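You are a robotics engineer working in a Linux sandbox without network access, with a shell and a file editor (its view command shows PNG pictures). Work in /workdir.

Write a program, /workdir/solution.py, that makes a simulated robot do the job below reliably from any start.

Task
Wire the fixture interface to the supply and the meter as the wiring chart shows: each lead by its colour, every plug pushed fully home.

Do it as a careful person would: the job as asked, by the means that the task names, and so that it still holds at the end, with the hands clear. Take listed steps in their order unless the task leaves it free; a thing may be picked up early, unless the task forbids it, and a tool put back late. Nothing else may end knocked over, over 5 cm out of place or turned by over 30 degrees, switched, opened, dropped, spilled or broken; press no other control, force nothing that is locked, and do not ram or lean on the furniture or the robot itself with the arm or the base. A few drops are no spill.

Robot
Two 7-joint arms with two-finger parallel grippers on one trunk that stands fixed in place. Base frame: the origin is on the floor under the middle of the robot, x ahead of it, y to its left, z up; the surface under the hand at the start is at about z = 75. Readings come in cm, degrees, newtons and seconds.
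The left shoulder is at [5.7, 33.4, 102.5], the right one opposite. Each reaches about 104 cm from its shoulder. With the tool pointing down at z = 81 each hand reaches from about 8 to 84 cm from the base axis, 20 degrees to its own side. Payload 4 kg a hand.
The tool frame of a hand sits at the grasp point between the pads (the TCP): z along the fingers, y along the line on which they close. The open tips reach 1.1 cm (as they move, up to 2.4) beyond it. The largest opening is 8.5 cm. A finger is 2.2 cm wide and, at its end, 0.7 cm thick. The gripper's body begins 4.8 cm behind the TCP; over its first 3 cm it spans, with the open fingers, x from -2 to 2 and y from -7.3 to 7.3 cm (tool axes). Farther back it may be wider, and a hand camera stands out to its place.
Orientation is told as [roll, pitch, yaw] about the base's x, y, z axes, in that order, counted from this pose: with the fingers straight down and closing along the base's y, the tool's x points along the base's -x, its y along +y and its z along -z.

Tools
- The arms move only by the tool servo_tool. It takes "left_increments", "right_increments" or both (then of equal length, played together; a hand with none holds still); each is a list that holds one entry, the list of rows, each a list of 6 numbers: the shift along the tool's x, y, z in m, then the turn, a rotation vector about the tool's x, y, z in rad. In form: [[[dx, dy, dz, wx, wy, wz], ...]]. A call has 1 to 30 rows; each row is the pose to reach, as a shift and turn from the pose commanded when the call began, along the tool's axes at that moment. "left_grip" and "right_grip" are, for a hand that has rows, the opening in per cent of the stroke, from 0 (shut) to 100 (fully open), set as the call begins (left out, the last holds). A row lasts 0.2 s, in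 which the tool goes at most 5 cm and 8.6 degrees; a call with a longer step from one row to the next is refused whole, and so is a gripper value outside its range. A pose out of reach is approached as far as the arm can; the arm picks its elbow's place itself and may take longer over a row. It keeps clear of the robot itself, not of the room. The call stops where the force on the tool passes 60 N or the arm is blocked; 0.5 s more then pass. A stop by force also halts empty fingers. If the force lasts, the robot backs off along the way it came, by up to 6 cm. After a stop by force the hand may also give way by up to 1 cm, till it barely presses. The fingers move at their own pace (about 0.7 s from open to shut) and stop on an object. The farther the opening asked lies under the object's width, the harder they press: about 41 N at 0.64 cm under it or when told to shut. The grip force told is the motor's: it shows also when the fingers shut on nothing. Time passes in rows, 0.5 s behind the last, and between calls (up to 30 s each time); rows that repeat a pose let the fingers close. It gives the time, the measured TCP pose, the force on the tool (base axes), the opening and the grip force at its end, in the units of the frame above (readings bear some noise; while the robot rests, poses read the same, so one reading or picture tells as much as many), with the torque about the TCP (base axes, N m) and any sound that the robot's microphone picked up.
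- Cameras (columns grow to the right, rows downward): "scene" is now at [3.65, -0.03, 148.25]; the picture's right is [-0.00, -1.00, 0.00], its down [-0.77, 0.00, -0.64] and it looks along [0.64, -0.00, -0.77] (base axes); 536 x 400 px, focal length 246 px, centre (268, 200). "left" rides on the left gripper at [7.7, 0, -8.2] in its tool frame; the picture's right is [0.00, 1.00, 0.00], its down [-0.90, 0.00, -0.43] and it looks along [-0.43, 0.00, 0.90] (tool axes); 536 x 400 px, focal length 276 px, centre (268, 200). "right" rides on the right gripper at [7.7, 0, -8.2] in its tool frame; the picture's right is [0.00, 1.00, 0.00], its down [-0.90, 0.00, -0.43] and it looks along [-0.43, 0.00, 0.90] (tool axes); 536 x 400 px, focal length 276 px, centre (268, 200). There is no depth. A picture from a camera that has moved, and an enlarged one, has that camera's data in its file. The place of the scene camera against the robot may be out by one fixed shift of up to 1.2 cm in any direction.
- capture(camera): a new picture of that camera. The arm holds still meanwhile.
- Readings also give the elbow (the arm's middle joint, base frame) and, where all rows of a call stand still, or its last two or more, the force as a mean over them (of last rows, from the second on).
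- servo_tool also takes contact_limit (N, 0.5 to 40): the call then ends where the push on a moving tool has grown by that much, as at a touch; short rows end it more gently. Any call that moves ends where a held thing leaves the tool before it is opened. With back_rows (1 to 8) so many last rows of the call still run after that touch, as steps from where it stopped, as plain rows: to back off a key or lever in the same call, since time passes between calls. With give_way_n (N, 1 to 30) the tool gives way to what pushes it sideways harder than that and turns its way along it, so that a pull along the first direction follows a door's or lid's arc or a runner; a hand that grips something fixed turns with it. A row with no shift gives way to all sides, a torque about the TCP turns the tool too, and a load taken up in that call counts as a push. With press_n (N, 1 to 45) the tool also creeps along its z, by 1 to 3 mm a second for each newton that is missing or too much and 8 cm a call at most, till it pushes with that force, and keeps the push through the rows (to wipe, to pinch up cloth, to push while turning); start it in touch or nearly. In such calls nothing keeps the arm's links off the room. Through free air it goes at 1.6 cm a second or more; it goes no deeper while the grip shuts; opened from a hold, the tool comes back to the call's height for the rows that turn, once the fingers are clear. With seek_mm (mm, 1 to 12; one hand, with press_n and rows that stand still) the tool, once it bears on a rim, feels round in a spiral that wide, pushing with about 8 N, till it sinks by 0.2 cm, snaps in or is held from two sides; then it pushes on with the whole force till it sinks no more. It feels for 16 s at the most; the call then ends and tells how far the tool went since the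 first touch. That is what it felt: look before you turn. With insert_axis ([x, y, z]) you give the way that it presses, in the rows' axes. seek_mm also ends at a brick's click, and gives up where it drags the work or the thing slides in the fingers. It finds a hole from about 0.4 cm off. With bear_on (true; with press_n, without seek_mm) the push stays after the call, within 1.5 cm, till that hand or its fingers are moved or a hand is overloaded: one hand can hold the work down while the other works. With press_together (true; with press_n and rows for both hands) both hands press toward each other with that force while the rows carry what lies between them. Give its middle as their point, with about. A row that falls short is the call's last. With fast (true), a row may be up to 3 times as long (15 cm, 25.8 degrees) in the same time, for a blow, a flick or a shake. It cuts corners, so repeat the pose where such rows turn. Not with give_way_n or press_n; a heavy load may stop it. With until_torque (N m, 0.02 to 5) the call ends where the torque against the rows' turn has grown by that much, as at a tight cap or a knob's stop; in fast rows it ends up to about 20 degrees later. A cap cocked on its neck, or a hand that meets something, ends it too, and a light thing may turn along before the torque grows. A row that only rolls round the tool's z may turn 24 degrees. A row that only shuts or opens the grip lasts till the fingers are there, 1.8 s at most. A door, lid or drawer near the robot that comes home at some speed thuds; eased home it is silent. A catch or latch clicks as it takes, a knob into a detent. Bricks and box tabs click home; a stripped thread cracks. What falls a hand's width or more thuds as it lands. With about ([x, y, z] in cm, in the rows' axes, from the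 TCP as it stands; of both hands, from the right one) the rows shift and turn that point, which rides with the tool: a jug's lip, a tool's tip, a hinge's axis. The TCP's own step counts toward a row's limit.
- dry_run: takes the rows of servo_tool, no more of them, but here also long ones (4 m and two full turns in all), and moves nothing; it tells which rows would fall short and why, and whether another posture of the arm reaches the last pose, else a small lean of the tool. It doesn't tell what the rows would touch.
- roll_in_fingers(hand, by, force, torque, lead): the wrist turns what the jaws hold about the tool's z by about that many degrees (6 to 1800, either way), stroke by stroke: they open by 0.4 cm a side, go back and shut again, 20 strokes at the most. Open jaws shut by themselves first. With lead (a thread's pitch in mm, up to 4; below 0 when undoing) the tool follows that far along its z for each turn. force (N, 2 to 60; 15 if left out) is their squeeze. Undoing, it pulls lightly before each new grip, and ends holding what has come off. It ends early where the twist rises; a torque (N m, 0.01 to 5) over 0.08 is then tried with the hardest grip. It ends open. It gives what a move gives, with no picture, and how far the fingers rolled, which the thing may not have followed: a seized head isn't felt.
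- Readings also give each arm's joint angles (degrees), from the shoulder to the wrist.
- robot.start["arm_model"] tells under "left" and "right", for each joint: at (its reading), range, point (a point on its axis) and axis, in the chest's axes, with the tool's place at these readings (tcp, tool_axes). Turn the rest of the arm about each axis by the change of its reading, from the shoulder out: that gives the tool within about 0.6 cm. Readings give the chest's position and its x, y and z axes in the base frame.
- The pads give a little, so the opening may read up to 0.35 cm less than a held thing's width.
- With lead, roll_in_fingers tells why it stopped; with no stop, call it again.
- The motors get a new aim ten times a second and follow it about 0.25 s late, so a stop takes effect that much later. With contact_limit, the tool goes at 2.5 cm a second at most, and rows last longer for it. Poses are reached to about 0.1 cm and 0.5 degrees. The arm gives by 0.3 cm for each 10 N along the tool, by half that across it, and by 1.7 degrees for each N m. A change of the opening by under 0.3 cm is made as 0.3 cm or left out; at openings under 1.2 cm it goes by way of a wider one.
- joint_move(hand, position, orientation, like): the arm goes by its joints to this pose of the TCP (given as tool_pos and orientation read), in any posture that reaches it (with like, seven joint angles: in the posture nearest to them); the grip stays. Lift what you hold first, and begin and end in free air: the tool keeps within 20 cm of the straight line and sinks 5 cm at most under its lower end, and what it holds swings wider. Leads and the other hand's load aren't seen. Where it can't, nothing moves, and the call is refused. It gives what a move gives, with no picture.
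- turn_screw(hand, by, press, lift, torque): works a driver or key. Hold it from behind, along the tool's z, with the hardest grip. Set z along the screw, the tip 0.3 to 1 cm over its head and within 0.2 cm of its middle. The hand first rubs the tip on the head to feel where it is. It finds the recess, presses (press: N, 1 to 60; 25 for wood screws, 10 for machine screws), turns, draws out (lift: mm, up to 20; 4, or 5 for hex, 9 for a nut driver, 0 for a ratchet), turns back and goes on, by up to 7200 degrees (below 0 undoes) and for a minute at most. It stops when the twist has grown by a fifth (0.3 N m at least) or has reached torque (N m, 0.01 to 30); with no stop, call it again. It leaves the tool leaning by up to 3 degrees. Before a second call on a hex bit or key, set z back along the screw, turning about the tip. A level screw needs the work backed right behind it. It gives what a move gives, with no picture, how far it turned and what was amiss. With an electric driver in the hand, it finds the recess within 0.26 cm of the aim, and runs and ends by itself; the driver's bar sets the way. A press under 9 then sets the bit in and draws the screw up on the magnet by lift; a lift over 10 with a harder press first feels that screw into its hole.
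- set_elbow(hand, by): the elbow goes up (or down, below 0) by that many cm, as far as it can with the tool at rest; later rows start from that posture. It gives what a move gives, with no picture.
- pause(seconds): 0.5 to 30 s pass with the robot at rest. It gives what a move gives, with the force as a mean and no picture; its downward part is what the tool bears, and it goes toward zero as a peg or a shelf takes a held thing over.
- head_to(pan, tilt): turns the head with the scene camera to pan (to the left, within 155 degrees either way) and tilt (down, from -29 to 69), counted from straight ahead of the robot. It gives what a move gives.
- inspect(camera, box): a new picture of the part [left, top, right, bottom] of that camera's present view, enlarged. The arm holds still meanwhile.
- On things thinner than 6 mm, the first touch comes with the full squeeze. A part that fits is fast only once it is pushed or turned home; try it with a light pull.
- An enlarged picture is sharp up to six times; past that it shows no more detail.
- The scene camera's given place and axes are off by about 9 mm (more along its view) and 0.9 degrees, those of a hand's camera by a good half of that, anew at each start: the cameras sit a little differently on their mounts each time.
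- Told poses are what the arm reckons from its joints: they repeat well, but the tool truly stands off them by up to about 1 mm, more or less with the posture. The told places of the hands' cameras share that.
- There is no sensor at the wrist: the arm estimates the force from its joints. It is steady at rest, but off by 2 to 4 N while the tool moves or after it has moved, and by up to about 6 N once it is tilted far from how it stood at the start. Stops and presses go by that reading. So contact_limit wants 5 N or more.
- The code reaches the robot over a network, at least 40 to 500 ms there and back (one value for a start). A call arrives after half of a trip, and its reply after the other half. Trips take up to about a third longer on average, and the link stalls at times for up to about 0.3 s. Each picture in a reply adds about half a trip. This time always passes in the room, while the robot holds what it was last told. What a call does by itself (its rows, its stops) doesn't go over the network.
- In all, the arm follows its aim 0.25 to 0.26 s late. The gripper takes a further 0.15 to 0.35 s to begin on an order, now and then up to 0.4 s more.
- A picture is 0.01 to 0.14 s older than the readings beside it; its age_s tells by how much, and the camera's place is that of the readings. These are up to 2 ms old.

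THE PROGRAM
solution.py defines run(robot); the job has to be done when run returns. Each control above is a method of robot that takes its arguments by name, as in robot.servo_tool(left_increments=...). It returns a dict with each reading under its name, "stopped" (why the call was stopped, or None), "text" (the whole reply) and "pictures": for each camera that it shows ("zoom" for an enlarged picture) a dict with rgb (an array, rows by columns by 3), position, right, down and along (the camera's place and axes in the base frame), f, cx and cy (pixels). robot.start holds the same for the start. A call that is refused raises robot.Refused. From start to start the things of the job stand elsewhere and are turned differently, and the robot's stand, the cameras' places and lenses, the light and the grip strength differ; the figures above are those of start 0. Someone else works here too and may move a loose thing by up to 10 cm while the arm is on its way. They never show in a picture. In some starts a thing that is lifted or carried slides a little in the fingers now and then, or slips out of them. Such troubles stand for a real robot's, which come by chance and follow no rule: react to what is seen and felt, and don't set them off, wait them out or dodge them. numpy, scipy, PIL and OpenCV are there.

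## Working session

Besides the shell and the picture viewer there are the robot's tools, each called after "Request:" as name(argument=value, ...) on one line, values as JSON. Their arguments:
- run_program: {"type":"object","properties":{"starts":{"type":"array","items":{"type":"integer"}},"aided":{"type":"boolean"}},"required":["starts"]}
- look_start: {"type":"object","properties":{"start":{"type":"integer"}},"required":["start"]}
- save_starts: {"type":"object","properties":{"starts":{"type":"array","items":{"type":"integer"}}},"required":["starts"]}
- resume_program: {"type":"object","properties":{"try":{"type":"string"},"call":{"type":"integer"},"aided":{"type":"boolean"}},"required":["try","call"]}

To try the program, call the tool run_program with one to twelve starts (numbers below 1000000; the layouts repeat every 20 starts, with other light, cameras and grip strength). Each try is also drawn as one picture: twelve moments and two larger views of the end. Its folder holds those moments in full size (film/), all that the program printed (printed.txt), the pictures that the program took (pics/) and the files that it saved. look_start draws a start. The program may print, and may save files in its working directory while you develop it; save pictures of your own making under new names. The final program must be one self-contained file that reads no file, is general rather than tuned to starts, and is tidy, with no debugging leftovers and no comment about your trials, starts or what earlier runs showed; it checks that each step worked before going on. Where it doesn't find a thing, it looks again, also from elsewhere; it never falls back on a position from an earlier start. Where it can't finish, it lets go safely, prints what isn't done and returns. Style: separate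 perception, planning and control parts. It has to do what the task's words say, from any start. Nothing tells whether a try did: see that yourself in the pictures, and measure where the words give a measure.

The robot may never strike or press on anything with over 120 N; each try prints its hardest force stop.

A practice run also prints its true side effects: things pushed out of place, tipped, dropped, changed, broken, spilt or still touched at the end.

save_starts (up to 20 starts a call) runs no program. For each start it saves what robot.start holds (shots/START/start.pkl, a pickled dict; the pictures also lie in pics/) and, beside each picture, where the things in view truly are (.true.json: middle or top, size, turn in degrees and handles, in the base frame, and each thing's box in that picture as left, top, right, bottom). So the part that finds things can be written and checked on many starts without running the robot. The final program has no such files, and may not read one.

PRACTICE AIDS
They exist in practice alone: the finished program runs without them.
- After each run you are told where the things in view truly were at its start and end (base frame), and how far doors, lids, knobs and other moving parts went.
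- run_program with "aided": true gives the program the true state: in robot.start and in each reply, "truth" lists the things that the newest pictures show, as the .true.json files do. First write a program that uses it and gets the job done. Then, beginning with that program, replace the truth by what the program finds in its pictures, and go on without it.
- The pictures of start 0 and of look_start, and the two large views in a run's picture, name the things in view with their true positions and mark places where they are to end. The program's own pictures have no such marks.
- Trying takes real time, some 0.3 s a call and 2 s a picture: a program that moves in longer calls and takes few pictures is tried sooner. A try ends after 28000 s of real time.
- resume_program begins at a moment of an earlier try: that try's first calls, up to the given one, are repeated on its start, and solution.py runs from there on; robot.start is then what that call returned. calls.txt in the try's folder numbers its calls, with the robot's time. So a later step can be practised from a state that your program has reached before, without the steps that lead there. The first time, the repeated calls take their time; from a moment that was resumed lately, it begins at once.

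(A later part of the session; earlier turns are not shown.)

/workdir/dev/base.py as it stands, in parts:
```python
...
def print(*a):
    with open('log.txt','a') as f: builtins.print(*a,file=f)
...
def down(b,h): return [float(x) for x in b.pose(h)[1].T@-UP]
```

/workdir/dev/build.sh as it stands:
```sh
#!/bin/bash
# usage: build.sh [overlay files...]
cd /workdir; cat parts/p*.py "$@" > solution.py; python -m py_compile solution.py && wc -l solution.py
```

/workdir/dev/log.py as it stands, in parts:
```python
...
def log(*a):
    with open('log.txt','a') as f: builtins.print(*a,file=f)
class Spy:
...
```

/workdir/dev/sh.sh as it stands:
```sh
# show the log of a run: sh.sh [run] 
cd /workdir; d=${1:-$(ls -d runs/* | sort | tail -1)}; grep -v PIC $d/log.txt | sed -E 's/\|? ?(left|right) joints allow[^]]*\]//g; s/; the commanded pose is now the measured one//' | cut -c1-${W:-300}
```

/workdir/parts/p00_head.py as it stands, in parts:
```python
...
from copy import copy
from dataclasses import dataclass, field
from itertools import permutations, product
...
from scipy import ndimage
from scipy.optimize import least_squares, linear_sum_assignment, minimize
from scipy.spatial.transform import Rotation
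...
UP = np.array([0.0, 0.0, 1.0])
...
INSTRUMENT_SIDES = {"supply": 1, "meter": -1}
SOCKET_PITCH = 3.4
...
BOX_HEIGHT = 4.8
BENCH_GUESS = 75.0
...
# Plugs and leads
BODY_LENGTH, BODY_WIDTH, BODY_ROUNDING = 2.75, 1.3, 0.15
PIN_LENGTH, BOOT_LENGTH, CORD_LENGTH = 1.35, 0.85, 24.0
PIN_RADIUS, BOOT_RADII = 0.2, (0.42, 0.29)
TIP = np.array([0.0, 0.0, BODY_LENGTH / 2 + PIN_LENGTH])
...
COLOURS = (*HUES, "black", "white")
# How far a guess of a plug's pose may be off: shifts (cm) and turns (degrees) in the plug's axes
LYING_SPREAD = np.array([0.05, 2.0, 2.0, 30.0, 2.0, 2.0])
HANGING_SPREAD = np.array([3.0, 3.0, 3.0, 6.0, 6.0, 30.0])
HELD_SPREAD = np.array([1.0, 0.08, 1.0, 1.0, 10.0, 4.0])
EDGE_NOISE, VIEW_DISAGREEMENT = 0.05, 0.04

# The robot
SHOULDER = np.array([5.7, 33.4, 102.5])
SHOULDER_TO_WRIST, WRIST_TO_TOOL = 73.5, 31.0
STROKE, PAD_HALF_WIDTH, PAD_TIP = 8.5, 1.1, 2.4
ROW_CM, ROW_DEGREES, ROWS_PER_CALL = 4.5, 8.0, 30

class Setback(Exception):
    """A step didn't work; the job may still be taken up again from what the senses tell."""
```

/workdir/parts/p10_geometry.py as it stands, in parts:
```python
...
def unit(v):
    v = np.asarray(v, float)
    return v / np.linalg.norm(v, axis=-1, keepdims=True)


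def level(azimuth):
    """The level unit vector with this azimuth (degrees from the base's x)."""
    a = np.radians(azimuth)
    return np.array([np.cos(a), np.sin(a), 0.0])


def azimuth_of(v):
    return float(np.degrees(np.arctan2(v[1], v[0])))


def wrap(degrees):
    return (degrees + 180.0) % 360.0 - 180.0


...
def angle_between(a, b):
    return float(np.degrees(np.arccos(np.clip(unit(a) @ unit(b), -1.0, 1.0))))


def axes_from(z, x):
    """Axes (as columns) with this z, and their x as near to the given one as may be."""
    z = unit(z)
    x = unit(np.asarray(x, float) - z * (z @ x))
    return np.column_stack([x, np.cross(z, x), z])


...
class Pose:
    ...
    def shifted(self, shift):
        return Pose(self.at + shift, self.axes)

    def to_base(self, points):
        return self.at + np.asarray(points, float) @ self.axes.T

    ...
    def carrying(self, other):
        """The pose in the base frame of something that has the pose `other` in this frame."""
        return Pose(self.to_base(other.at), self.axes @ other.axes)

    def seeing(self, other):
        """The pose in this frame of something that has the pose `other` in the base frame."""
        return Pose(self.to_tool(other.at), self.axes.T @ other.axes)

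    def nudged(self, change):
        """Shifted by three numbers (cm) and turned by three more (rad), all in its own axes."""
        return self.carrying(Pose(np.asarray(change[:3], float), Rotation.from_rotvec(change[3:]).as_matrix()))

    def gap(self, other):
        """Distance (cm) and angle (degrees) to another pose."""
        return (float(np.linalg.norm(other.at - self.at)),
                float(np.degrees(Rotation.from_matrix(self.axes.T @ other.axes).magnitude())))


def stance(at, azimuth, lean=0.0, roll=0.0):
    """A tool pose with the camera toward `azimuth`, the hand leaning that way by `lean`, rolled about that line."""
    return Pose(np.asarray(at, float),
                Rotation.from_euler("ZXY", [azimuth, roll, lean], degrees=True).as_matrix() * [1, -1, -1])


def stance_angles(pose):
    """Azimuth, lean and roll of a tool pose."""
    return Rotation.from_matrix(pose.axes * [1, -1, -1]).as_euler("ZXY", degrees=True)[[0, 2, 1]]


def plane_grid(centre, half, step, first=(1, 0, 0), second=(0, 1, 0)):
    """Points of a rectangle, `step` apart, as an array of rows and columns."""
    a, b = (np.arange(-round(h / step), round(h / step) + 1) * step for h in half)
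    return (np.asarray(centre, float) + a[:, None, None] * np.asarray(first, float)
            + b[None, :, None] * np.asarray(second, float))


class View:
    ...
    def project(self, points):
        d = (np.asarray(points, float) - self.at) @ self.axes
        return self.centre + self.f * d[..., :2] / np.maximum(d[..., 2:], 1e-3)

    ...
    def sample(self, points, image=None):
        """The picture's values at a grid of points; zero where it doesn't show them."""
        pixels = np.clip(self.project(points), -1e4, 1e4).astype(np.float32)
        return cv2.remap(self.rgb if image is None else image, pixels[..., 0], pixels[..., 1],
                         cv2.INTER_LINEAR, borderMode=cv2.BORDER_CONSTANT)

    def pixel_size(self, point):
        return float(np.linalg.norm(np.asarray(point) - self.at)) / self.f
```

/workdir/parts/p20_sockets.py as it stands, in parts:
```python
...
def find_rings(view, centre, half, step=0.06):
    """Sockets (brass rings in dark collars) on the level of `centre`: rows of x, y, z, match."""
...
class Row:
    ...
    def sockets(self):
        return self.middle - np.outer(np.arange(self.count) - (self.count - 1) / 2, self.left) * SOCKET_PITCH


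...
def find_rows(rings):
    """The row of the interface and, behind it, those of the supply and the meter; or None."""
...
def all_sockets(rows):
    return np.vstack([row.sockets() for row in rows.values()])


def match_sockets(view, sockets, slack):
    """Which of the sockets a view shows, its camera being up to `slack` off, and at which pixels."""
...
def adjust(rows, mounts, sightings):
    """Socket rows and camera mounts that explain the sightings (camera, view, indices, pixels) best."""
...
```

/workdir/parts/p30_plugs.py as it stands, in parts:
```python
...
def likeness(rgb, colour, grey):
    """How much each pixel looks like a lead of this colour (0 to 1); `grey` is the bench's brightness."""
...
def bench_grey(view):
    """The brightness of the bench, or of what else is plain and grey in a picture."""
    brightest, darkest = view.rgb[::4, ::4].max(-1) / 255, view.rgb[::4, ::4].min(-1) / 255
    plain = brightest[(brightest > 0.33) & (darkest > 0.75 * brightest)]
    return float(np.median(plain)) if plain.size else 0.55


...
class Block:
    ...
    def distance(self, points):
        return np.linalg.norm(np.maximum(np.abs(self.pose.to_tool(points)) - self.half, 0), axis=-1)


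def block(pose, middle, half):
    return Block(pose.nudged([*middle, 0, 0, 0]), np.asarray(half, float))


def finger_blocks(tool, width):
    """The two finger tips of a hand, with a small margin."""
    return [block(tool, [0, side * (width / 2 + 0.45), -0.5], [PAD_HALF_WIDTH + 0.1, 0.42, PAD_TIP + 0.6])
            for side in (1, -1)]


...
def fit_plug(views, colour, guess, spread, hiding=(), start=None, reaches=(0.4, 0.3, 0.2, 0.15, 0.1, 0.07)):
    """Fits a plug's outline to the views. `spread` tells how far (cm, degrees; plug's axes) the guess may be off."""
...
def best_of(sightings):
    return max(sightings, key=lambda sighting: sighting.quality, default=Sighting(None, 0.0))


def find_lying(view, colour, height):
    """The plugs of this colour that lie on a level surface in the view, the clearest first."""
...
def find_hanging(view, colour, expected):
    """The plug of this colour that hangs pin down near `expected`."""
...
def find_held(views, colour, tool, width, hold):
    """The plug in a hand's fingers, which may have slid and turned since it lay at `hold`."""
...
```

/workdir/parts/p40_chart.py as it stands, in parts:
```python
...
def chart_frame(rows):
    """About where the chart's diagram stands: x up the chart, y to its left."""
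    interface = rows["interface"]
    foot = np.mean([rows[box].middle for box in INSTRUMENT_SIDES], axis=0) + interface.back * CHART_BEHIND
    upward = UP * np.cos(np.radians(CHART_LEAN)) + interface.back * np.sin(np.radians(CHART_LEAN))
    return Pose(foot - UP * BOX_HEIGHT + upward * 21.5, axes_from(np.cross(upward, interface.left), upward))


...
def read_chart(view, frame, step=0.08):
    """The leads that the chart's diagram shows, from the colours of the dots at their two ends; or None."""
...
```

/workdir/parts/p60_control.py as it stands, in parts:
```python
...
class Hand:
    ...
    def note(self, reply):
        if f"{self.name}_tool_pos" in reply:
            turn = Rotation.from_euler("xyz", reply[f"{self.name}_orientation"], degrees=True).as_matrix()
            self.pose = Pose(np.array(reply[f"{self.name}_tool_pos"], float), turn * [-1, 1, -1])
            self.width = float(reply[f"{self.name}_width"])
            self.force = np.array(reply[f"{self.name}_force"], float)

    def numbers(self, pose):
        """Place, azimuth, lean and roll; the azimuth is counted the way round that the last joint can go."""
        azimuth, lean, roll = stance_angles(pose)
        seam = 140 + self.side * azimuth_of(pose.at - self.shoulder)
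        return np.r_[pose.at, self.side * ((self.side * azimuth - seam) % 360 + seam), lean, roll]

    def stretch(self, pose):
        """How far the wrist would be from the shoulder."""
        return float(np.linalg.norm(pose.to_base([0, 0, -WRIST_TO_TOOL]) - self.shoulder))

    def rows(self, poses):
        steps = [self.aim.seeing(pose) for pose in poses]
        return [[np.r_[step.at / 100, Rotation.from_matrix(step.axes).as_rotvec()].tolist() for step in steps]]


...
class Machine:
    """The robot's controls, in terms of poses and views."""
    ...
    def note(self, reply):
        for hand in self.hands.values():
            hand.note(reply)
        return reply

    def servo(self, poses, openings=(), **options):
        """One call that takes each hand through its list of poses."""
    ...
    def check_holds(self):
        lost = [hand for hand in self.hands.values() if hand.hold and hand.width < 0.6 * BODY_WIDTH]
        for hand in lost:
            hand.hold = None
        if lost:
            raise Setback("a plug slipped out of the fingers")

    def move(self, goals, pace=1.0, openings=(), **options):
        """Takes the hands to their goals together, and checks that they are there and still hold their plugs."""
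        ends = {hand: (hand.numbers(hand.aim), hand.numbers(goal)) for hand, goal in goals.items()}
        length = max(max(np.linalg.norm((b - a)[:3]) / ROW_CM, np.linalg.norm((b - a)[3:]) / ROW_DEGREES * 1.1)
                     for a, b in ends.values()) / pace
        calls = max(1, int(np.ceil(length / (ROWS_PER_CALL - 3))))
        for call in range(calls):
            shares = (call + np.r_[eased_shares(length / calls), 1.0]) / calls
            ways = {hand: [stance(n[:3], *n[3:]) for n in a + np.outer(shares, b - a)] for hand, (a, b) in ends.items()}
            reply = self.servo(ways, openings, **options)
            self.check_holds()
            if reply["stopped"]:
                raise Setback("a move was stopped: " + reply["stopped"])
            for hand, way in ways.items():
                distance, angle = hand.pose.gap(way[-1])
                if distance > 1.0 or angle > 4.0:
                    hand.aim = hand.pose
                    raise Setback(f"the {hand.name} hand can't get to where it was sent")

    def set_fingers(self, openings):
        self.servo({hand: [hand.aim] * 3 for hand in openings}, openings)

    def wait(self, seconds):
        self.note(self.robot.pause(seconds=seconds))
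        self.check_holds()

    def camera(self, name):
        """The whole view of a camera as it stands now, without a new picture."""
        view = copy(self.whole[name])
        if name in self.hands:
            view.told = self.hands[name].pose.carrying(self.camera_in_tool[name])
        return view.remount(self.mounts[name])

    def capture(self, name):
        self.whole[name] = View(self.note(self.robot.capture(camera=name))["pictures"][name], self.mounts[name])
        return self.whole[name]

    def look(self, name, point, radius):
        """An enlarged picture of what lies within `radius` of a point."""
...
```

```bash
cd /workdir; python - <<'E'
s=open('parts/p00_head.py').read()
s=s.replace("2.75, 1.3, 0.15","2.75, 1.3, 0.2").replace("PIN_LENGTH, BOOT_LENGTH, CORD_LENGTH = 1.35, 0.85, 24.0","PIN_LENGTH, BOOT_LENGTH = 1.4, 0.85\nHANG_OUT, HANG_DOWN = 3.6, 24.0").replace("PIN_RADIUS, BOOT_RADII = 0.2, (0.42, 0.29)","PIN_RADIUS, BOOT_RADII = 0.15, (0.43, 0.3)")
s=s.replace("LYING_SPREAD = np.array([0.05, 2.0, 2.0, 30.0, 2.0, 2.0])","LYING_SPREAD = np.array([0.05, 2.0, 2.0, 30.0, 2.0, 2.0])\nSEATED_SPREAD = np.array([0.06, 0.06, 1.0, 2.0, 2.0, 10.0])")
s=s.replace("EDGE_NOISE, VIEW_DISAGREEMENT = 0.05, 0.04\n","EDGE_NOISE, VIEW_DISAGREEMENT = 0.05, 0.04\nSURE = 0.55\n")
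s=s.replace("ROW_CM,","PICK_OPENING, CATCH_OPENING, RELEASE_OPENING = 2.6, 3.9, 2.3\nROW_CM,")
s=s.replace("from dataclasses import dataclass, field","from dataclasses import dataclass")
s=s.replace("linear_sum_assignment, minimize","linear_sum_assignment")
open('parts/p00_head.py','w').write(s)

s=open('parts/p60_control.py').read()
s=s.replace('''    def rows(self, poses):''','''    def within_reach(self, pose, spare=1.5):
        """The pose, drawn toward the shoulder as far as the arm's length asks for."""
        wrist = pose.to_base([0, 0, -WRIST_TO_TOOL]) - self.shoulder
        allowed = np.sqrt(max((SHOULDER_TO_WRIST - spare) ** 2 - wrist[2] ** 2, 0))
        return pose.shifted(-level(azimuth_of(wrist)) * max(0.0, np.hypot(*wrist[:2]) - allowed))

    def way(self, start, goal, shares):
        """Poses at these shares of the way from one pose to another."""
        a, b = self.numbers(start), self.numbers(goal)
        return [self.within_reach(stance(n[:3], *n[3:]), 0.7) for n in a + np.outer(shares, b - a)]

    def rows_needed(self, goal):
        change = self.numbers(goal) - self.numbers(self.aim)
        return max(np.linalg.norm(change[:3]) / ROW_CM, np.linalg.norm(change[3:]) / ROW_DEGREES)

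    def rows(self, poses):''')
a=s.index('        ends = {hand: (hand.numbers'); b=s.index('        calls = max(1')
s=s[:a]+'''        starts = {hand: hand.aim for hand in goals}
        length = max(hand.rows_needed(goal) for hand, goal in goals.items()) / pace
'''+s[b:]
s=s.replace("ways = {hand: [stance(n[:3], *n[3:]) for n in a + np.outer(shares, b - a)] for hand, (a, b) in ends.items()}","ways = {hand: hand.way(starts[hand], goal, shares) for hand, goal in goals.items()}")
s=s.replace('''    def set_fingers(''','''    def reaches(self, hand, goals):
        """Whether the arm could go through these poses."""
        poses = [pose for start, goal in zip([hand.aim, *goals], goals)
                 for pose in hand.way(start, goal, np.linspace(0.125, 1, 8))]
        return "fall short" not in self.robot.dry_run(**{f"{hand.name}_increments": hand.rows(poses)})["text"]

    def press_down(self, hand, force, feel_mm):
        """Feels for the hole under the held plug and pushes it in; tells whether it was heard to snap home."""
        reply = self.servo({hand: [hand.aim] * 5}, press_n=force, seek_mm=feel_mm,
                           insert_axis=(hand.aim.axes.T @ -UP).tolist())
        self.check_holds()
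        return "snap" in reply["text"]

    def set_fingers(''')
s=s.replace('''    def capture(self''','''    def viewing(self, hand, point, azimuth, lean, distance):
        """The tool pose from which the hand's camera looks straight at a point."""
        tool = stance([0, 0, 0], azimuth, lean)
        camera = tool.carrying(self.camera_in_tool[hand.name])
        return hand.within_reach(tool.shifted(point - camera.to_base([0, 0, distance])))

    def capture(self''')
open('parts/p60_control.py','w').write(s)
s=open('parts/p00_head.py').read().replace("= 4.5, 8.0, 30","= 4.2, 7.5, 30")
open('parts/p00_head.py','w').write(s)

s=open('parts/p30_plugs.py').read()
s+='''def find_seated(view, colour, socket, heading, hiding=()):
    """The plug that stands in a socket."""
    home = Pose(socket + UP * BODY_LENGTH / 2, axes_from(-UP, level(heading)))
    return best_of(fit_plug([view], colour, home.nudged([0, 0, 0, 0, 0, np.radians(roll)]), SEATED_SPREAD, hiding,
                            np.r_[0, 0, -proud, 0, 0, 0]) for proud, roll in product((0, 0.6), (0, 30, 60)))


def crowding(view, colour, plug):
    """The share of the room for the fingers, beside a lying plug, that other leads take up."""
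    room = plane_grid(plug.at - plug.axes[:, 2] * 0.6 - UP * 0.3, (2.0, 2.3), 0.1, plug.axes[:, 2], plug.axes[:, 1])
    rgb, grey = view.sample(room), bench_grey(view)
    return float(np.mean(np.max([likeness(rgb, other, grey) for other in COLOURS
                                 if other not in (colour, "black")], axis=0) > 0.7))


'''
open('parts/p30_plugs.py','w').write(s)
E
cat > parts/p50_planning.py <<'E'
# ============================================================================
# Planning. Azimuths are those for a lead on the left; `side` mirrors them for the right.
# ============================================================================

HAND_SHAPE = np.array([[x, y, z] for xs, ys, z in [
    ((-1.1, 1.1), (-2.0, 2.0), 2.3), ((-1.3, 1.3), (-3.2, 3.2), -0.5), ((-2, 2), (-5.5, 0, 5.5), -4.8),
    ((-4, 4, 7, 10), (-3, 3), -7), ((-4, 4, 10), (-4, 4), -11), ((-5, 5), (-5, 5), -20)]
    for x in xs for y in ys])


@dataclass
class Bench:
    """Where the boxes stand, and the places that follow from it."""
    rows: dict

    @property
    def interface(self):
        return self.rows["interface"]

    @property
    def height(self):
        return self.interface.middle[2] - BOX_HEIGHT

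    @property
    def middle(self):
        return np.mean([self.interface.middle, np.mean([self.rows[box].middle for box in INSTRUMENT_SIDES], 0)], 0)

    def obstacles(self):
        """The boxes, the plugs that may stand on them, and the chart."""
        blocks = [block(chart_frame(self.rows), [-5, 0, -5], [16, 21, 5])]
        for box, row in self.rows.items():
            frame = Pose(row.middle, axes_from(UP, row.back))
            behind, half_depth = (0.0, 4.2) if box == "interface" else (2.0, 5.7)
            half_row = (row.count - 1) * SOCKET_PITCH / 2
            blocks.append(block(frame, [behind, 0, -BOX_HEIGHT / 2], [half_depth, half_row + 2.9, BOX_HEIGHT / 2]))
            blocks.append(block(frame, [0, 0, 3], [1, half_row + 1, 3]))
        return blocks

    def beside(self, side, across, back):
        """A point of the bench top, counted from the middle of the interface."""
        row = self.interface
        return row.middle + row.left * side * across + row.back * back - UP * BOX_HEIGHT

    def hanging_place(self, side):
        """Where a lead's free plug is let hang: over open bench, in reach of both hands."""
        return self.beside(side, 25, np.clip(52 - self.interface.middle[0], -4, 6)) + UP * 11


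def working_order(leads):
    """Each instrument from its inner socket outward, so that the hand at work leans over empty sockets only."""
    return sorted(leads, key=lambda lead: (-INSTRUMENT_SIDES[lead.instrument],
                                           -INSTRUMENT_SIDES[lead.instrument] * lead.instrument_socket))


def waiting_stance(hand, azimuth, across=38):
    return stance([44, hand.side * across, 110], hand.side * azimuth)


@dataclass
class Pick:
    """A way to take a lying plug by its sides: the camera toward the pin or turned from it, pitched and rolled."""
    turn: float
    pitch: float
    roll: float

    @property
    def cost(self):
        """Only the flat grip from behind leaves the plug ready for its socket."""
        ready = not self.turn and self.pitch >= 46
        return (52 - self.pitch) / 30 + abs(self.roll) / 5 if ready else 3 + self.turn / 180 + abs(self.roll) / 4

    def tool(self, plug, height):
        azimuth = azimuth_of(plug.axes[:, 2]) + self.turn
        tool = stance([0, 0, 0], azimuth, -self.pitch, self.roll)
        lowest = tool.to_base(list(product((-PAD_HALF_WIDTH, PAD_HALF_WIDTH), (-1.7, 1.7), [PAD_TIP])))[:, 2].min()
        at = plug.at - level(azimuth) * 2.03 * np.sin(np.radians(self.pitch))
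        at[2] = max(height, plug.at[2] - BODY_WIDTH / 2) + 0.12 - lowest
        sideways = level(azimuth + 90)
        return tool.shifted(at + sideways * ((plug.at - at) @ tool.axes[:, 1]) / (sideways @ tool.axes[:, 1]))


def ranked_picks(bench, hand, plugs, penalties):
    """Plugs, and the ways to take them that are in reach and clear of the boxes; the best first."""
    obstacles, options = bench.obstacles(), []
    for (plug, penalty), *angles in product(zip(plugs, penalties), (0, 180), (52, 46, 30, 15, 0), (0, 6, -6, 12, -12)):
        pick = Pick(*angles)
        tool = pick.tool(plug, bench.height)
        room = min(obstacle.distance(tool.to_base(HAND_SHAPE)).min() for obstacle in obstacles)
        spare = SHOULDER_TO_WRIST - hand.stretch(tool)
        if room > 0.3 and spare > 1.0 and hand.seam_distance(tool) > 15:
            options.append((pick.cost + penalty + 0.3 / room + 0.3 / spare, plug, pick))
    return [option[1:] for option in sorted(options, key=lambda option: option[0])]


def slant_of(hold):
    """The angle between a held plug and the fingers: the hand leans by that much when the pin points down."""
    return float(np.degrees(np.arctan2(hold.axes[0, 2], hold.axes[2, 2])))


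def ready_for_socket(hold):
    """Whether a held plug can be pushed home: firmly gripped, at a fit slant, standing out from the finger tips."""
    slant = np.radians(slant_of(hold))
    along, across = hold.at @ hold.axes[:, 2], hold.at @ [-np.cos(slant), 0, np.sin(slant)]
    finger_tips = PAD_TIP * np.cos(slant) + PAD_HALF_WIDTH * np.sin(slant) - 0.2
    return 27 < slant_of(hold) < 47 and 0.4 < across < 2.25 and finger_tips + 0.15 < along + BODY_LENGTH / 2 < 3.9


def holding(hold, azimuth, point, part=np.zeros(3)):
    """The tool pose that has the held plug pin down, or as nearly as is handy, with this part of it at a point."""
    tool = stance([0, 0, 0], azimuth, np.clip(slant_of(hold), 25, 50))
    return tool.shifted(point - tool.carrying(hold).to_base(part))


def dangling(hold, azimuth, lean, place):
    """The tool pose from which the other plug of the held lead hangs at a place."""
    tool = stance([0, 0, 0], azimuth, lean)
    plug = tool.carrying(hold)
    boot = plug.to_base([0, 0, -BODY_LENGTH / 2 - BOOT_LENGTH])
    return tool.shifted(place + UP * HANG_DOWN + level(azimuth_of(plug.axes[:, 2])) * HANG_OUT - boot)


def catching(hand, plug, usual, leeway=20):
    """The tool pose that takes a hanging plug, by its flat sides as far as the hand may turn from `usual`."""
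    square = np.clip((azimuth_of(plug.axes[:, 0]) - usual + 45) % 90 - 45, -leeway, leeway)
    tools = [stance(plug.at + UP * 1.6 + level(azimuth) * 1.4, azimuth, 40)
             for azimuth in sorted(usual + np.linspace(-leeway, leeway, 9) + 0.0, key=lambda a: abs(a - usual - square))]
    return next((tool for tool in tools if hand.stretch(tool) < SHOULDER_TO_WRIST - 1.5), min(tools, key=hand.stretch))


def backed_off(tool, out, up=0.0):
    """A tool pose moved level toward the side that the hand leans to, and up."""
    return tool.shifted(level(stance_angles(tool)[0]) * out * np.sign(stance_angles(tool)[1]) + UP * up)


E
cat > parts/p70_job.py <<'E'
# ============================================================================
# The job
# ============================================================================

def find_boxes(machine):
    """The socket rows as the scene camera shows them."""
    machine.move({hand: waiting_stance(hand, 230) for hand in machine.hands.values()})
    for (pan, tilt), radius in product(((0, 50), (0, 58), (20, 50), (-20, 50)), (22, 16)):
        machine.turn_head(pan, tilt)
        for ahead, across in ((0, 0), (0, 14), (0, -14), (-14, 0), (14, 0)):
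            point = level(pan) * (58 + ahead) + level(pan + 90) * across + UP * (BENCH_GUESS + BOX_HEIGHT)
            rows = find_rows(find_rings(machine.look("scene", point, radius), point, (30, 36), 0.08))
            if rows:
                return rows
    raise Setback("the sockets of the interface, the supply and the meter weren't found")


def survey(machine):
    """Measures the socket rows with all cameras, which also tells how each camera sits on its mount."""
    rows = find_boxes(machine)
    view = machine.look("scene", Bench(rows).middle, 16)
    sightings = [("scene", view, *match_sockets(view, all_sockets(rows), 1.0))]
    for hand in machine.hands.values():
        slack = 3.2
        for azimuth, lean, across in ((200, -5, 0), (195, 28, 5), (275, -30, 4), (390, -18, 6), (450, 15, 6)):
            bench = Bench(rows)
            point = bench.middle + bench.interface.left * hand.side * across - bench.interface.back
            machine.move({hand: machine.viewing(hand, point, hand.side * azimuth, lean, 28)})
            view = machine.capture(hand.name)
            indices, pixels = match_sockets(view, all_sockets(rows), slack)
            if len(indices) >= 8:
                sightings.append((hand.name, view, indices, pixels))
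                rows, machine.mounts, miss = adjust(rows, machine.mounts, sightings)
                slack = 1.6
        machine.move({hand: waiting_stance(hand, 450)})
        machine.move({hand: waiting_stance(hand, 270)})
        if sum(camera == hand.name for camera, *_ in sightings) < 3 or miss > 0.08:
            raise Setback(f"the {hand.name} camera's views of the sockets don't agree")
    return Bench(rows)


def read_wiring(machine, bench):
    frame = chart_frame(bench.rows)
    for radius, rise, nearer in product((15, 12, 19), (0, 4, -4), (0, 5, -5)):
        tried = frame.nudged([rise, 0, nearer, 0, 0, 0])
        leads = read_chart(machine.look("scene", tried.at, radius), tried)
        if leads:
            return leads
    raise Setback("the wiring chart couldn't be read")


class Patching:
    """Puts in one lead. The hand on its side (near) serves the instrument, the other (far) the interface."""

    def __init__(self, machine, bench, lead):
        self.machine, self.bench, self.colour = machine, bench, lead.colour
        self.side = side = INSTRUMENT_SIDES[lead.instrument]
        self.near, self.far = (machine.left, machine.right)[::side]
        self.hands = (self.far, self.near)
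        instrument = bench.rows[lead.instrument]
        self.sockets = {self.near: instrument.sockets()[lead.instrument_socket],
                        self.far: bench.interface.sockets()[lead.interface_socket]}
        self.azimuths = {self.near: instrument.heading + side * 90, self.far: bench.interface.heading + 180}
        self.place = bench.hanging_place(side)
        self.tried_plugs = []

    def run(self, attempts=12):
        """Goes on from whatever the hands hold; tells whether both plugs are home."""
        troubled = False
        for _ in range(attempts):
            try:
                if troubled:
                    self.regroup()
                if self.advance():
                    return True
                troubled = False
            except Setback as setback:
                print(f"{self.colour} lead: {setback}")
                troubled = True
        return False

    def holders(self):
        return [hand for hand in self.hands if hand.hold]

    def advance(self):
        if not self.holders():
            self.pick_up()
        if len(self.holders()) == 1:
            self.hoist(*self.holders())
            self.catch(self.far if self.near.hold else self.near)
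        self.measure_holds()
        for hand in self.hands[::-1]:
            if not ready_for_socket(hand.hold):
                self.let_hang(hand)
                self.catch(hand)
                return False
        self.plug_in()
        return True

    # --- from the bench into one hand

    def stand_by(self, hands):
        """Takes empty hands up and aside; they turn only there, upright."""
        goals = {hand: waiting_stance(hand, *((270, 38) if hand is self.near else (200, 25))) for hand in hands}
        turning = {hand: stance(goal.at, stance_angles(hand.aim)[0]) for hand, goal in goals.items()
                   if hand.side * hand.numbers(hand.aim)[3] > 330}
        if turning:
            self.machine.move(goals | turning)
        if any(hand.aim.gap(goal) > (0.5, 0) or hand.aim.gap(goal)[1] > 2 for hand, goal in goals.items()):
            self.machine.move(goals)

    def search(self):
        """A view of the lead's plugs on the bench, and their poses."""
        machine, bench = self.machine, self.bench
        scene = [("scene", 33, 6, 20), ("scene", 33, 20, 13), ("scene", 33, -6, 13), ("scene", 48, 6, 18),
                 ("scene", 12, -6, 16)]
        own = [(self.near.name, across, back, 25) for across, back in ((30, -5), (30, 15), (45, 5), (12, -6))]
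        for camera, across, back, radius in scene + own:
            point = bench.beside(self.side, across, back)
            if camera != "scene":
                machine.move({self.near: machine.viewing(self.near, point, self.side * 270, -15, 36)},
                             openings={self.near: STROKE})
            view = machine.look(camera, point, radius)
            plugs = [seen.pose for seen in find_lying(view, self.colour, bench.height) if seen.quality > SURE]
            if plugs:
                return view, plugs[:2]
        raise Setback("it isn't to be seen on the bench")

    def pick_up(self):
        machine, hand, height = self.machine, self.near, self.bench.height
        self.stand_by(self.hands)
        view, plugs = self.search()
        penalties = [25 * crowding(view, self.colour, plug)
                     + 4 * sum(np.linalg.norm(plug.at - tried) < 1 for tried in self.tried_plugs) for plug in plugs]

        def over(rise):
            return hand.within_reach(pick.tool(plug, height).shifted(UP * rise), 1.0)

        for plug, pick in ranked_picks(self.bench, hand, plugs, penalties)[:25]:
            if machine.reaches(hand, [over(18), over(0)]):
                break
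        else:
            raise Setback("its plugs can't be reached")
        self.tried_plugs.append(plug.at)
        machine.move({hand: over(18)}, openings={hand: PICK_OPENING})
        for rise in (9, 2.5):
            machine.move({hand: over(rise)})
            flat = Pose(np.r_[plug.at[:2], height + BODY_WIDTH / 2], axes_from(plug.axes[:, 2] * [1, 1, 0], UP))
            seen = fit_plug([machine.look(hand.name, plug.at, 4)], self.colour, flat, LYING_SPREAD,
                            finger_blocks(hand.pose, hand.width))
            if seen.quality < SURE:
                raise Setback("the plug isn't where it was seen")
            plug = seen.pose
        machine.move({hand: over(0)}, pace=0.2, contact_limit=12)
        self.grip(hand, plug)
        machine.move({hand: over(8)}, pace=0.5)

    def grip(self, hand, plug):
        self.machine.set_fingers({hand: 0})
        if not 0.85 * BODY_WIDTH < hand.width < 1.5 * BODY_WIDTH:
            raise Setback("the fingers didn't close on the plug")
        hand.hold = hand.pose.seeing(plug)

    # --- the other plug, hanging, into the other hand

    def dangling_stance(self, hand):
        if hand is self.near:
            return hand.within_reach(dangling(hand.hold, self.side * 410, 0, self.place))
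        return hand.within_reach(dangling(hand.hold, self.side * 225, np.clip(slant_of(hand.hold) + 40, 60, 85),
                                          self.place))

    def hoist(self, hand):
        """Lifts the lead till its other plug is clear, and takes it to the hanging place."""
        goal = self.dangling_stance(hand)
        if hand.aim.gap(goal)[0] > 1 or hand.aim.gap(goal)[1] > 3:
            azimuth, lean, _ = stance_angles(hand.aim)
            over_boxes = abs((hand.aim.at - self.bench.middle) @ self.bench.interface.left) < 18
            top = np.r_[hand.aim.at[:2], goal.at[2] + 6 * over_boxes]
            self.machine.move({hand: hand.within_reach(stance(top, azimuth, max(lean, -15)))}, pace=0.6)
            self.machine.move({hand: goal}, pace=0.7)

    def let_hang(self, hand):
        """Lets go of a plug where it will hang from the other hand."""
        other = self.far if hand is self.near else self.near
        self.machine.move({hand: holding(hand.hold, self.catch_azimuth(hand), self.place + UP * 2),
                           other: self.dangling_stance(other)}, pace=0.6)
        hand.hold = None
        self.machine.set_fingers({hand: CATCH_OPENING})
        self.machine.move({hand: backed_off(hand.aim, 9)}, pace=0.4)

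    def catch_azimuth(self, hand):
        return self.side * (445 if hand is self.near else 205)

    def watch_hanging(self, hand):
        """Looks down at the hanging plug till it is at rest; gives the last view and the plug's pose."""
        machine = self.machine
        for turn, lean in ((15, 25), (0, 10), (25, 35)):
            azimuth = self.catch_azimuth(hand) + self.side * turn * (1 if hand is self.far else -2)
            tool = machine.viewing(hand, self.place, azimuth, lean, 28)
            if hand.aim.gap(tool)[0] > 25:
                machine.move({hand: backed_off(tool, 8, 3)}, openings={hand: CATCH_OPENING})
            machine.move({hand: tool}, openings={hand: CATCH_OPENING})
            before, misses = None, 0
            for _ in range(20):
                view = machine.look(hand.name, self.place, 8)
                seen = find_hanging(view, self.colour, self.place)
                if seen.quality < SURE:
                    before, misses = None, misses + 1
                    if misses == 4:
                        break
                elif before and np.linalg.norm(view.project(seen.pose.at) - view.project(before.at)) \
                        * view.pixel_size(before.at) < 0.1:
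                    return view, seen.pose
                else:
                    before = seen.pose
                machine.wait(0.5)
        raise Setback("the other plug isn't seen to hang at rest")

    def catch(self, hand):
        machine = self.machine
        above, plug = self.watch_hanging(hand)
        machine.move({hand: backed_off(catching(hand, plug, self.catch_azimuth(hand)), 7)})
        views = [above, machine.look(hand.name, plug.at, 4.5)]
        upright = Pose(plug.at, axes_from(-UP, plug.axes[:, 0]))
        seen = best_of(fit_plug(views, self.colour, upright.shifted(unit(plug.at - above.at) * farther),
                                HANGING_SPREAD, finger_blocks(hand.pose, hand.width)) for farther in (0, -0.8, 0.8))
        if seen.quality < SURE:
            raise Setback("the hanging plug isn't where it was seen")
        machine.move({hand: catching(hand, seen.pose, self.catch_azimuth(hand))}, pace=0.4)
        self.grip(hand, seen.pose)
        machine.move({hand: hand.aim.shifted(UP * 5)}, pace=0.4)

    # --- both plugs into their sockets

    def measure_holds(self):
        """Each hand shows its plug from the side to the other's camera; that tells how it lies in the fingers."""
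        machine, row = self.machine, self.bench.interface
        middle = self.place + UP * 11
        middle[1] = np.clip(middle[1], -27, 27)
        apart = (row.back + row.left * self.side) * 3.5
        points = {self.near: middle + apart, self.far: middle - apart}
        for shown, looker in (self.hands[::-1], self.hands):
            for drop in (1.8, 3.5, 0.8):
                machine.move({hand: holding(hand.hold, self.azimuths[hand], points[hand] + UP * rise)
                              for hand, rise in ((shown, -drop), (looker, drop))}, pace=0.7)
                if not 15 < slant_of(shown.hold) < 60:
                    break
                point = shown.pose.carrying(shown.hold).at
                views = [machine.look(hand.name, point, 3.8) for hand in (looker, shown)]
                seen = find_held(views, self.colour, shown.pose, shown.width, shown.hold)
                if seen.quality > SURE:
                    shown.hold = shown.pose.seeing(seen.pose)
                    break

    def over_sockets(self, up, out):
        return {hand: backed_off(holding(hand.hold, self.azimuths[hand], self.sockets[hand], TIP), out, up)
                for hand in self.hands}

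    def push_home(self, hand):
        """Pushes the held plug into the socket under it, harder if it sticks at the socket's spring."""
        for force in (24, 30):
            if self.machine.press_down(hand, force, 6):
                return
            if hand.pose.carrying(hand.hold).to_base(TIP)[2] > self.sockets[hand][2] - 0.3:
                raise Setback("the pin didn't find its socket")
        raise Setback("the plug didn't snap home")

    def plug_in(self):
        machine = self.machine
        for up, out, pace in ((14, 3, 0.7), (1.6, 3, 0.6), (0.7, 0, 0.3)):
            machine.move(self.over_sockets(up, out), pace)
        for hand in self.hands:
            self.push_home(hand)
        for hand in self.hands:
            hand.hold = None
        machine.set_fingers({hand: RELEASE_OPENING for hand in self.hands})
        machine.move({hand: backed_off(hand.aim, 5, 1.5) for hand in self.hands}, pace=0.3)
        for hand in self.hands:
            seen = find_seated(machine.look(hand.name, self.sockets[hand] + UP * 2, 4), self.colour,
                               self.sockets[hand], self.azimuths[hand], finger_blocks(hand.pose, hand.width))
        machine.move({hand: backed_off(hand.aim, 5, 16) for hand in self.hands}, pace=0.7)

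    # --- after trouble

    def regroup(self):
        """Gets the hands up and clear, with whatever they still hold."""
        machine = self.machine
        empty = [hand for hand in self.hands if not hand.hold]
        if not empty:
            if min(hand.aim.at[2] for hand in self.hands) < self.bench.height + 12:
                for rise, pace in ((3, 0.15), (11, 0.6)):
                    machine.move({hand: hand.aim.shifted(UP * rise) for hand in self.hands}, pace)
            return
        machine.set_fingers({hand: max(hand.width, PICK_OPENING) for hand in empty})
        for hand in empty:
            if hand.aim.at[2] < self.bench.height + 30:
                out = 6 if hand.aim.at[2] > self.bench.height + 6 else 0
                machine.move({hand: backed_off(hand.aim, out, 2)}, pace=0.4)
                machine.move({hand: hand.aim.shifted(UP * max(4, self.bench.height + 25 - hand.aim.at[2]))})
        self.stand_by(empty)


def run(robot):
    machine = Machine(robot)
    bench = survey(machine)
    for lead in working_order(read_wiring(machine, bench)):
        patching = Patching(machine, bench, lead)
        if not patching.run():
            print(f"Not done: {lead.colour}")
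            return
    patching.stand_by(patching.hands)
    machine.look("scene", bench.middle + UP * 2, 13)
E
python - <<'E'
s=open('/workdir/parts/p60_control.py').read()
s=s.replace('''    def numbers(self, pose):
        """Place, azimuth, lean and roll; the azimuth is counted the way round that the last joint can go."""
        azimuth, lean, roll = stance_angles(pose)
        seam = 140 + self.side * azimuth_of(pose.at - self.shoulder)
        return np.r_[pose.at, self.side * ((self.side * azimuth - seam) % 360 + seam), lean, roll]
''','''    def seam(self, pose):
        """The azimuth of the camera (mirrored for the right hand) that the last joint can't turn it through."""
        return 140 + self.side * azimuth_of(pose.at - self.shoulder)

    def seam_distance(self, pose):
        return abs(wrap(self.side * stance_angles(pose)[0] - self.seam(pose)))

    def numbers(self, pose):
        """Place, azimuth, lean and roll; the azimuth is counted the way round that the last joint can go."""
        (azimuth, lean, roll), seam = stance_angles(pose), self.seam(pose)
        return np.r_[pose.at, self.side * ((self.side * azimuth - seam) % 360 + seam), lean, roll]
''')
s=s.replace('''    def camera(self, name):''','''    def turn_head(self, pan, tilt):
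        self.note(self.robot.head_to(pan=pan, tilt=tilt))
        self.capture("scene")

    def camera(self, name):''')
open('/workdir/parts/p60_control.py','w').write(s)
E
cat > dev/trace.py <<'E'
def _trace():
    G=globals(); S={}
    def near_truth(colour,pose):
        T=[t for t in (S['spy'].truth or []) if t['name']==colour+' patch plug']
        if not T or pose is None: return ''
        t=min(T,key=lambda t:np.linalg.norm(t['centre']-pose.at)); return f"err {pose.to_base([0,0,0.29])-t['centre']} tilt {t['tilt']}"
    depth=[0]
    def wrapfit(name):
        fn=G[name]
        def w(*a,**k):
            depth[0]+=1; t=time.process_time()
            try: r=fn(*a,**k)
            finally: depth[0]-=1
            if depth[0]==0:
                for s in (r if isinstance(r,list) else [r])[:3]:
                    log('   FIT',name,a[1],'q%.2f'%s.quality,*(() if s.pose is None else (s.pose.at,'tilt %.1f az %.0f'%(angle_between(s.pose.axes[:,2],-UP),azimuth_of(s.pose.axes[:,2 if abs(s.pose.axes[2,2])<.7 else 0])),near_truth(a[1],s.pose))),'cpu %.1f'%(time.process_time()-t))
            return r
        G[name]=w
    for n in ('fit_plug','find_lying','find_hanging','find_held','find_seated'): wrapfit(n)
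    def wrapm(name):
        fn=getattr(Patching,name)
        def w(self,*a,**k):
            log('>>',self.colour,name,*[getattr(x,'name','') for x in a]); old=S['spy'].tag; S['spy'].tag=self.colour+'_'+name.replace('_','')
            try: r=fn(self,*a,**k)
            except Setback as e: log('SETBACK',name,e); raise
            finally: S['spy'].tag=old
            if name in('measure_holds','grip'): log('   HOLD',*[f"{h.name} {h.hold.at} slant {slant_of(h.hold):.1f} w {h.width} ready {ready_for_socket(h.hold)}" for h in self.holders()])
            return r
        setattr(Patching,name,w)
    for n,f in list(vars(Patching).items()):
        if n in('pick_up','search','grip','hoist','let_hang','watch_hanging','catch','measure_holds','push_home','plug_in','regroup','lay_down','reseat','drag_nearer'): wrapm(n)
    sv=G['survey']
    def survey(m):
        S['spy'].extra=lambda:dict(mounts=m.mounts,holds={h.name:(h.hold.at,h.hold.axes) for h in m.hands.values() if h.hold})
        b=sv(m); log('SURVEY',[(r.middle,round(float(r.heading),1)) for r in b.rows.values()],[(x[:3],np.degrees(x[3:])) for x in m.mounts.values()])
        pickle.dump((m.mounts,[(k,r.middle,r.heading,r.count) for k,r in b.rows.items()]),open('survey.pk','wb')); return b
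    G['survey']=survey
    rp=G['ranked_picks']
    def ranked_picks(b,h,plugs,pen):
        r=rp(b,h,plugs,pen); log('   PICKS',np.round(pen,1),[(p.at[:2],k) for p,k in r[:2]]); return r
    G['ranked_picks']=ranked_picks
    run0=G['run']
    def run(robot):
        S['spy']=Spy(robot); (G.get('dev_run') or run0)(S['spy'])
    G['run']=run
_trace()
E
cat > dev/brief.sh <<'E'
cd /workdir; dev/sh.sh $1 | grep -E "${2:-SURVEY|>> .* (pick_up|let_hang|regroup|lay|reseat)|FIT|HOLD|PICKS|SETB|went|heard|short|stopp|REFUSED}" | sed -E 's/ J\[[^]]*\]//g; s/stopped in row . \((left|right) hand\): it sank.*/sank/; s/the (left|right) tool went since the first touch/went/; s/\{.press_n.: ([0-9]*)[^}]*\}/P\1/; s/  +/ /g'
E
dev/build.sh dev/log.py dev/trace.py
```

```text
1291 solution.py
```

Request:
run_program(starts=[0], aided=true)

```text
start 0: the program ran to its end; ended at 724 s after 382 calls; force stops 0; side effects: none; picture: runs/019_start0/film.png
truly, at the start (base frame, cm): yellow patch lead middle [71.4, 40.5, 75.3]; yellow patch plug middle [67.6, 32.4, 75.6], turned 169.0 degrees; yellow patch plug middle [71.8, 31.6, 75.6], turned 169.0 degrees; red patch lead middle [50.2, 37.8, 75.3]; red patch plug middle [47.6, 29.2, 75.6], turned 177.0 degrees; red patch plug middle [51.8, 29.0, 75.6], turned 177.0 degrees; orange patch lead middle [77.1, 39.1, 75.3]; orange patch plug middle [75.6, 30.3, 75.6], turned -176.0 degrees; orange patch plug middle [79.8, 30.6, 75.6], turned -176.0 degrees; black patch lead middle [57.0, 37.7, 75.3]; black patch plug middle [58.2, 28.9, 75.6], turned -159.0 degrees; black patch plug middle [62.1, 30.4, 75.6], turned -159.0 degrees; blue patch lead middle [70.7, -29.2, 75.3]; blue patch plug middle [67.5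, -20.8, 75.6], turned 7.0 degrees; blue patch plug middle [71.6, -20.3, 75.6], turned 7.0 degrees; green patch lead middle [49.1, -32.2, 75.4]
truly, at the end (base frame, cm): yellow patch lead middle [67.0, 12.2, 87.1]; yellow patch plug middle [71.5, 18.1, 80.9], turned -1.0 degrees; yellow patch plug middle [59.5, 12.5, 80.9], turned 89.0 degrees; red patch lead middle [65.3, 16.7, 88.4]; red patch plug middle [59.5, 19.3, 80.9], turned 91.0 degrees; red patch plug middle [71.5, 14.7, 80.9], turned -2.0 degrees; orange patch lead middle [67.0, 5.3, 86.9]; orange patch plug middle [71.5, 11.3, 80.9], turned -1.0 degrees; orange patch plug middle [59.5, 5.7, 80.9], turned 89.0 degrees; black patch lead middle [65.5, 11.7, 88.2]; black patch plug middle [59.5, 15.9, 80.9], turned 89.0 degrees; black patch plug middle [71.5, 7.9, 80.9], turned -2.0 degrees; blue patch lead middle [64.8, 0.0, 88.0]; blue patch plug middle [70.3, -1.6, 80.9], turned -174.0 degrees; blue patch plug middle [59.5, -4.5, 80.9], turned 91.0 degrees; green patch lead middle [66.8, 1.5, 87.2]
```

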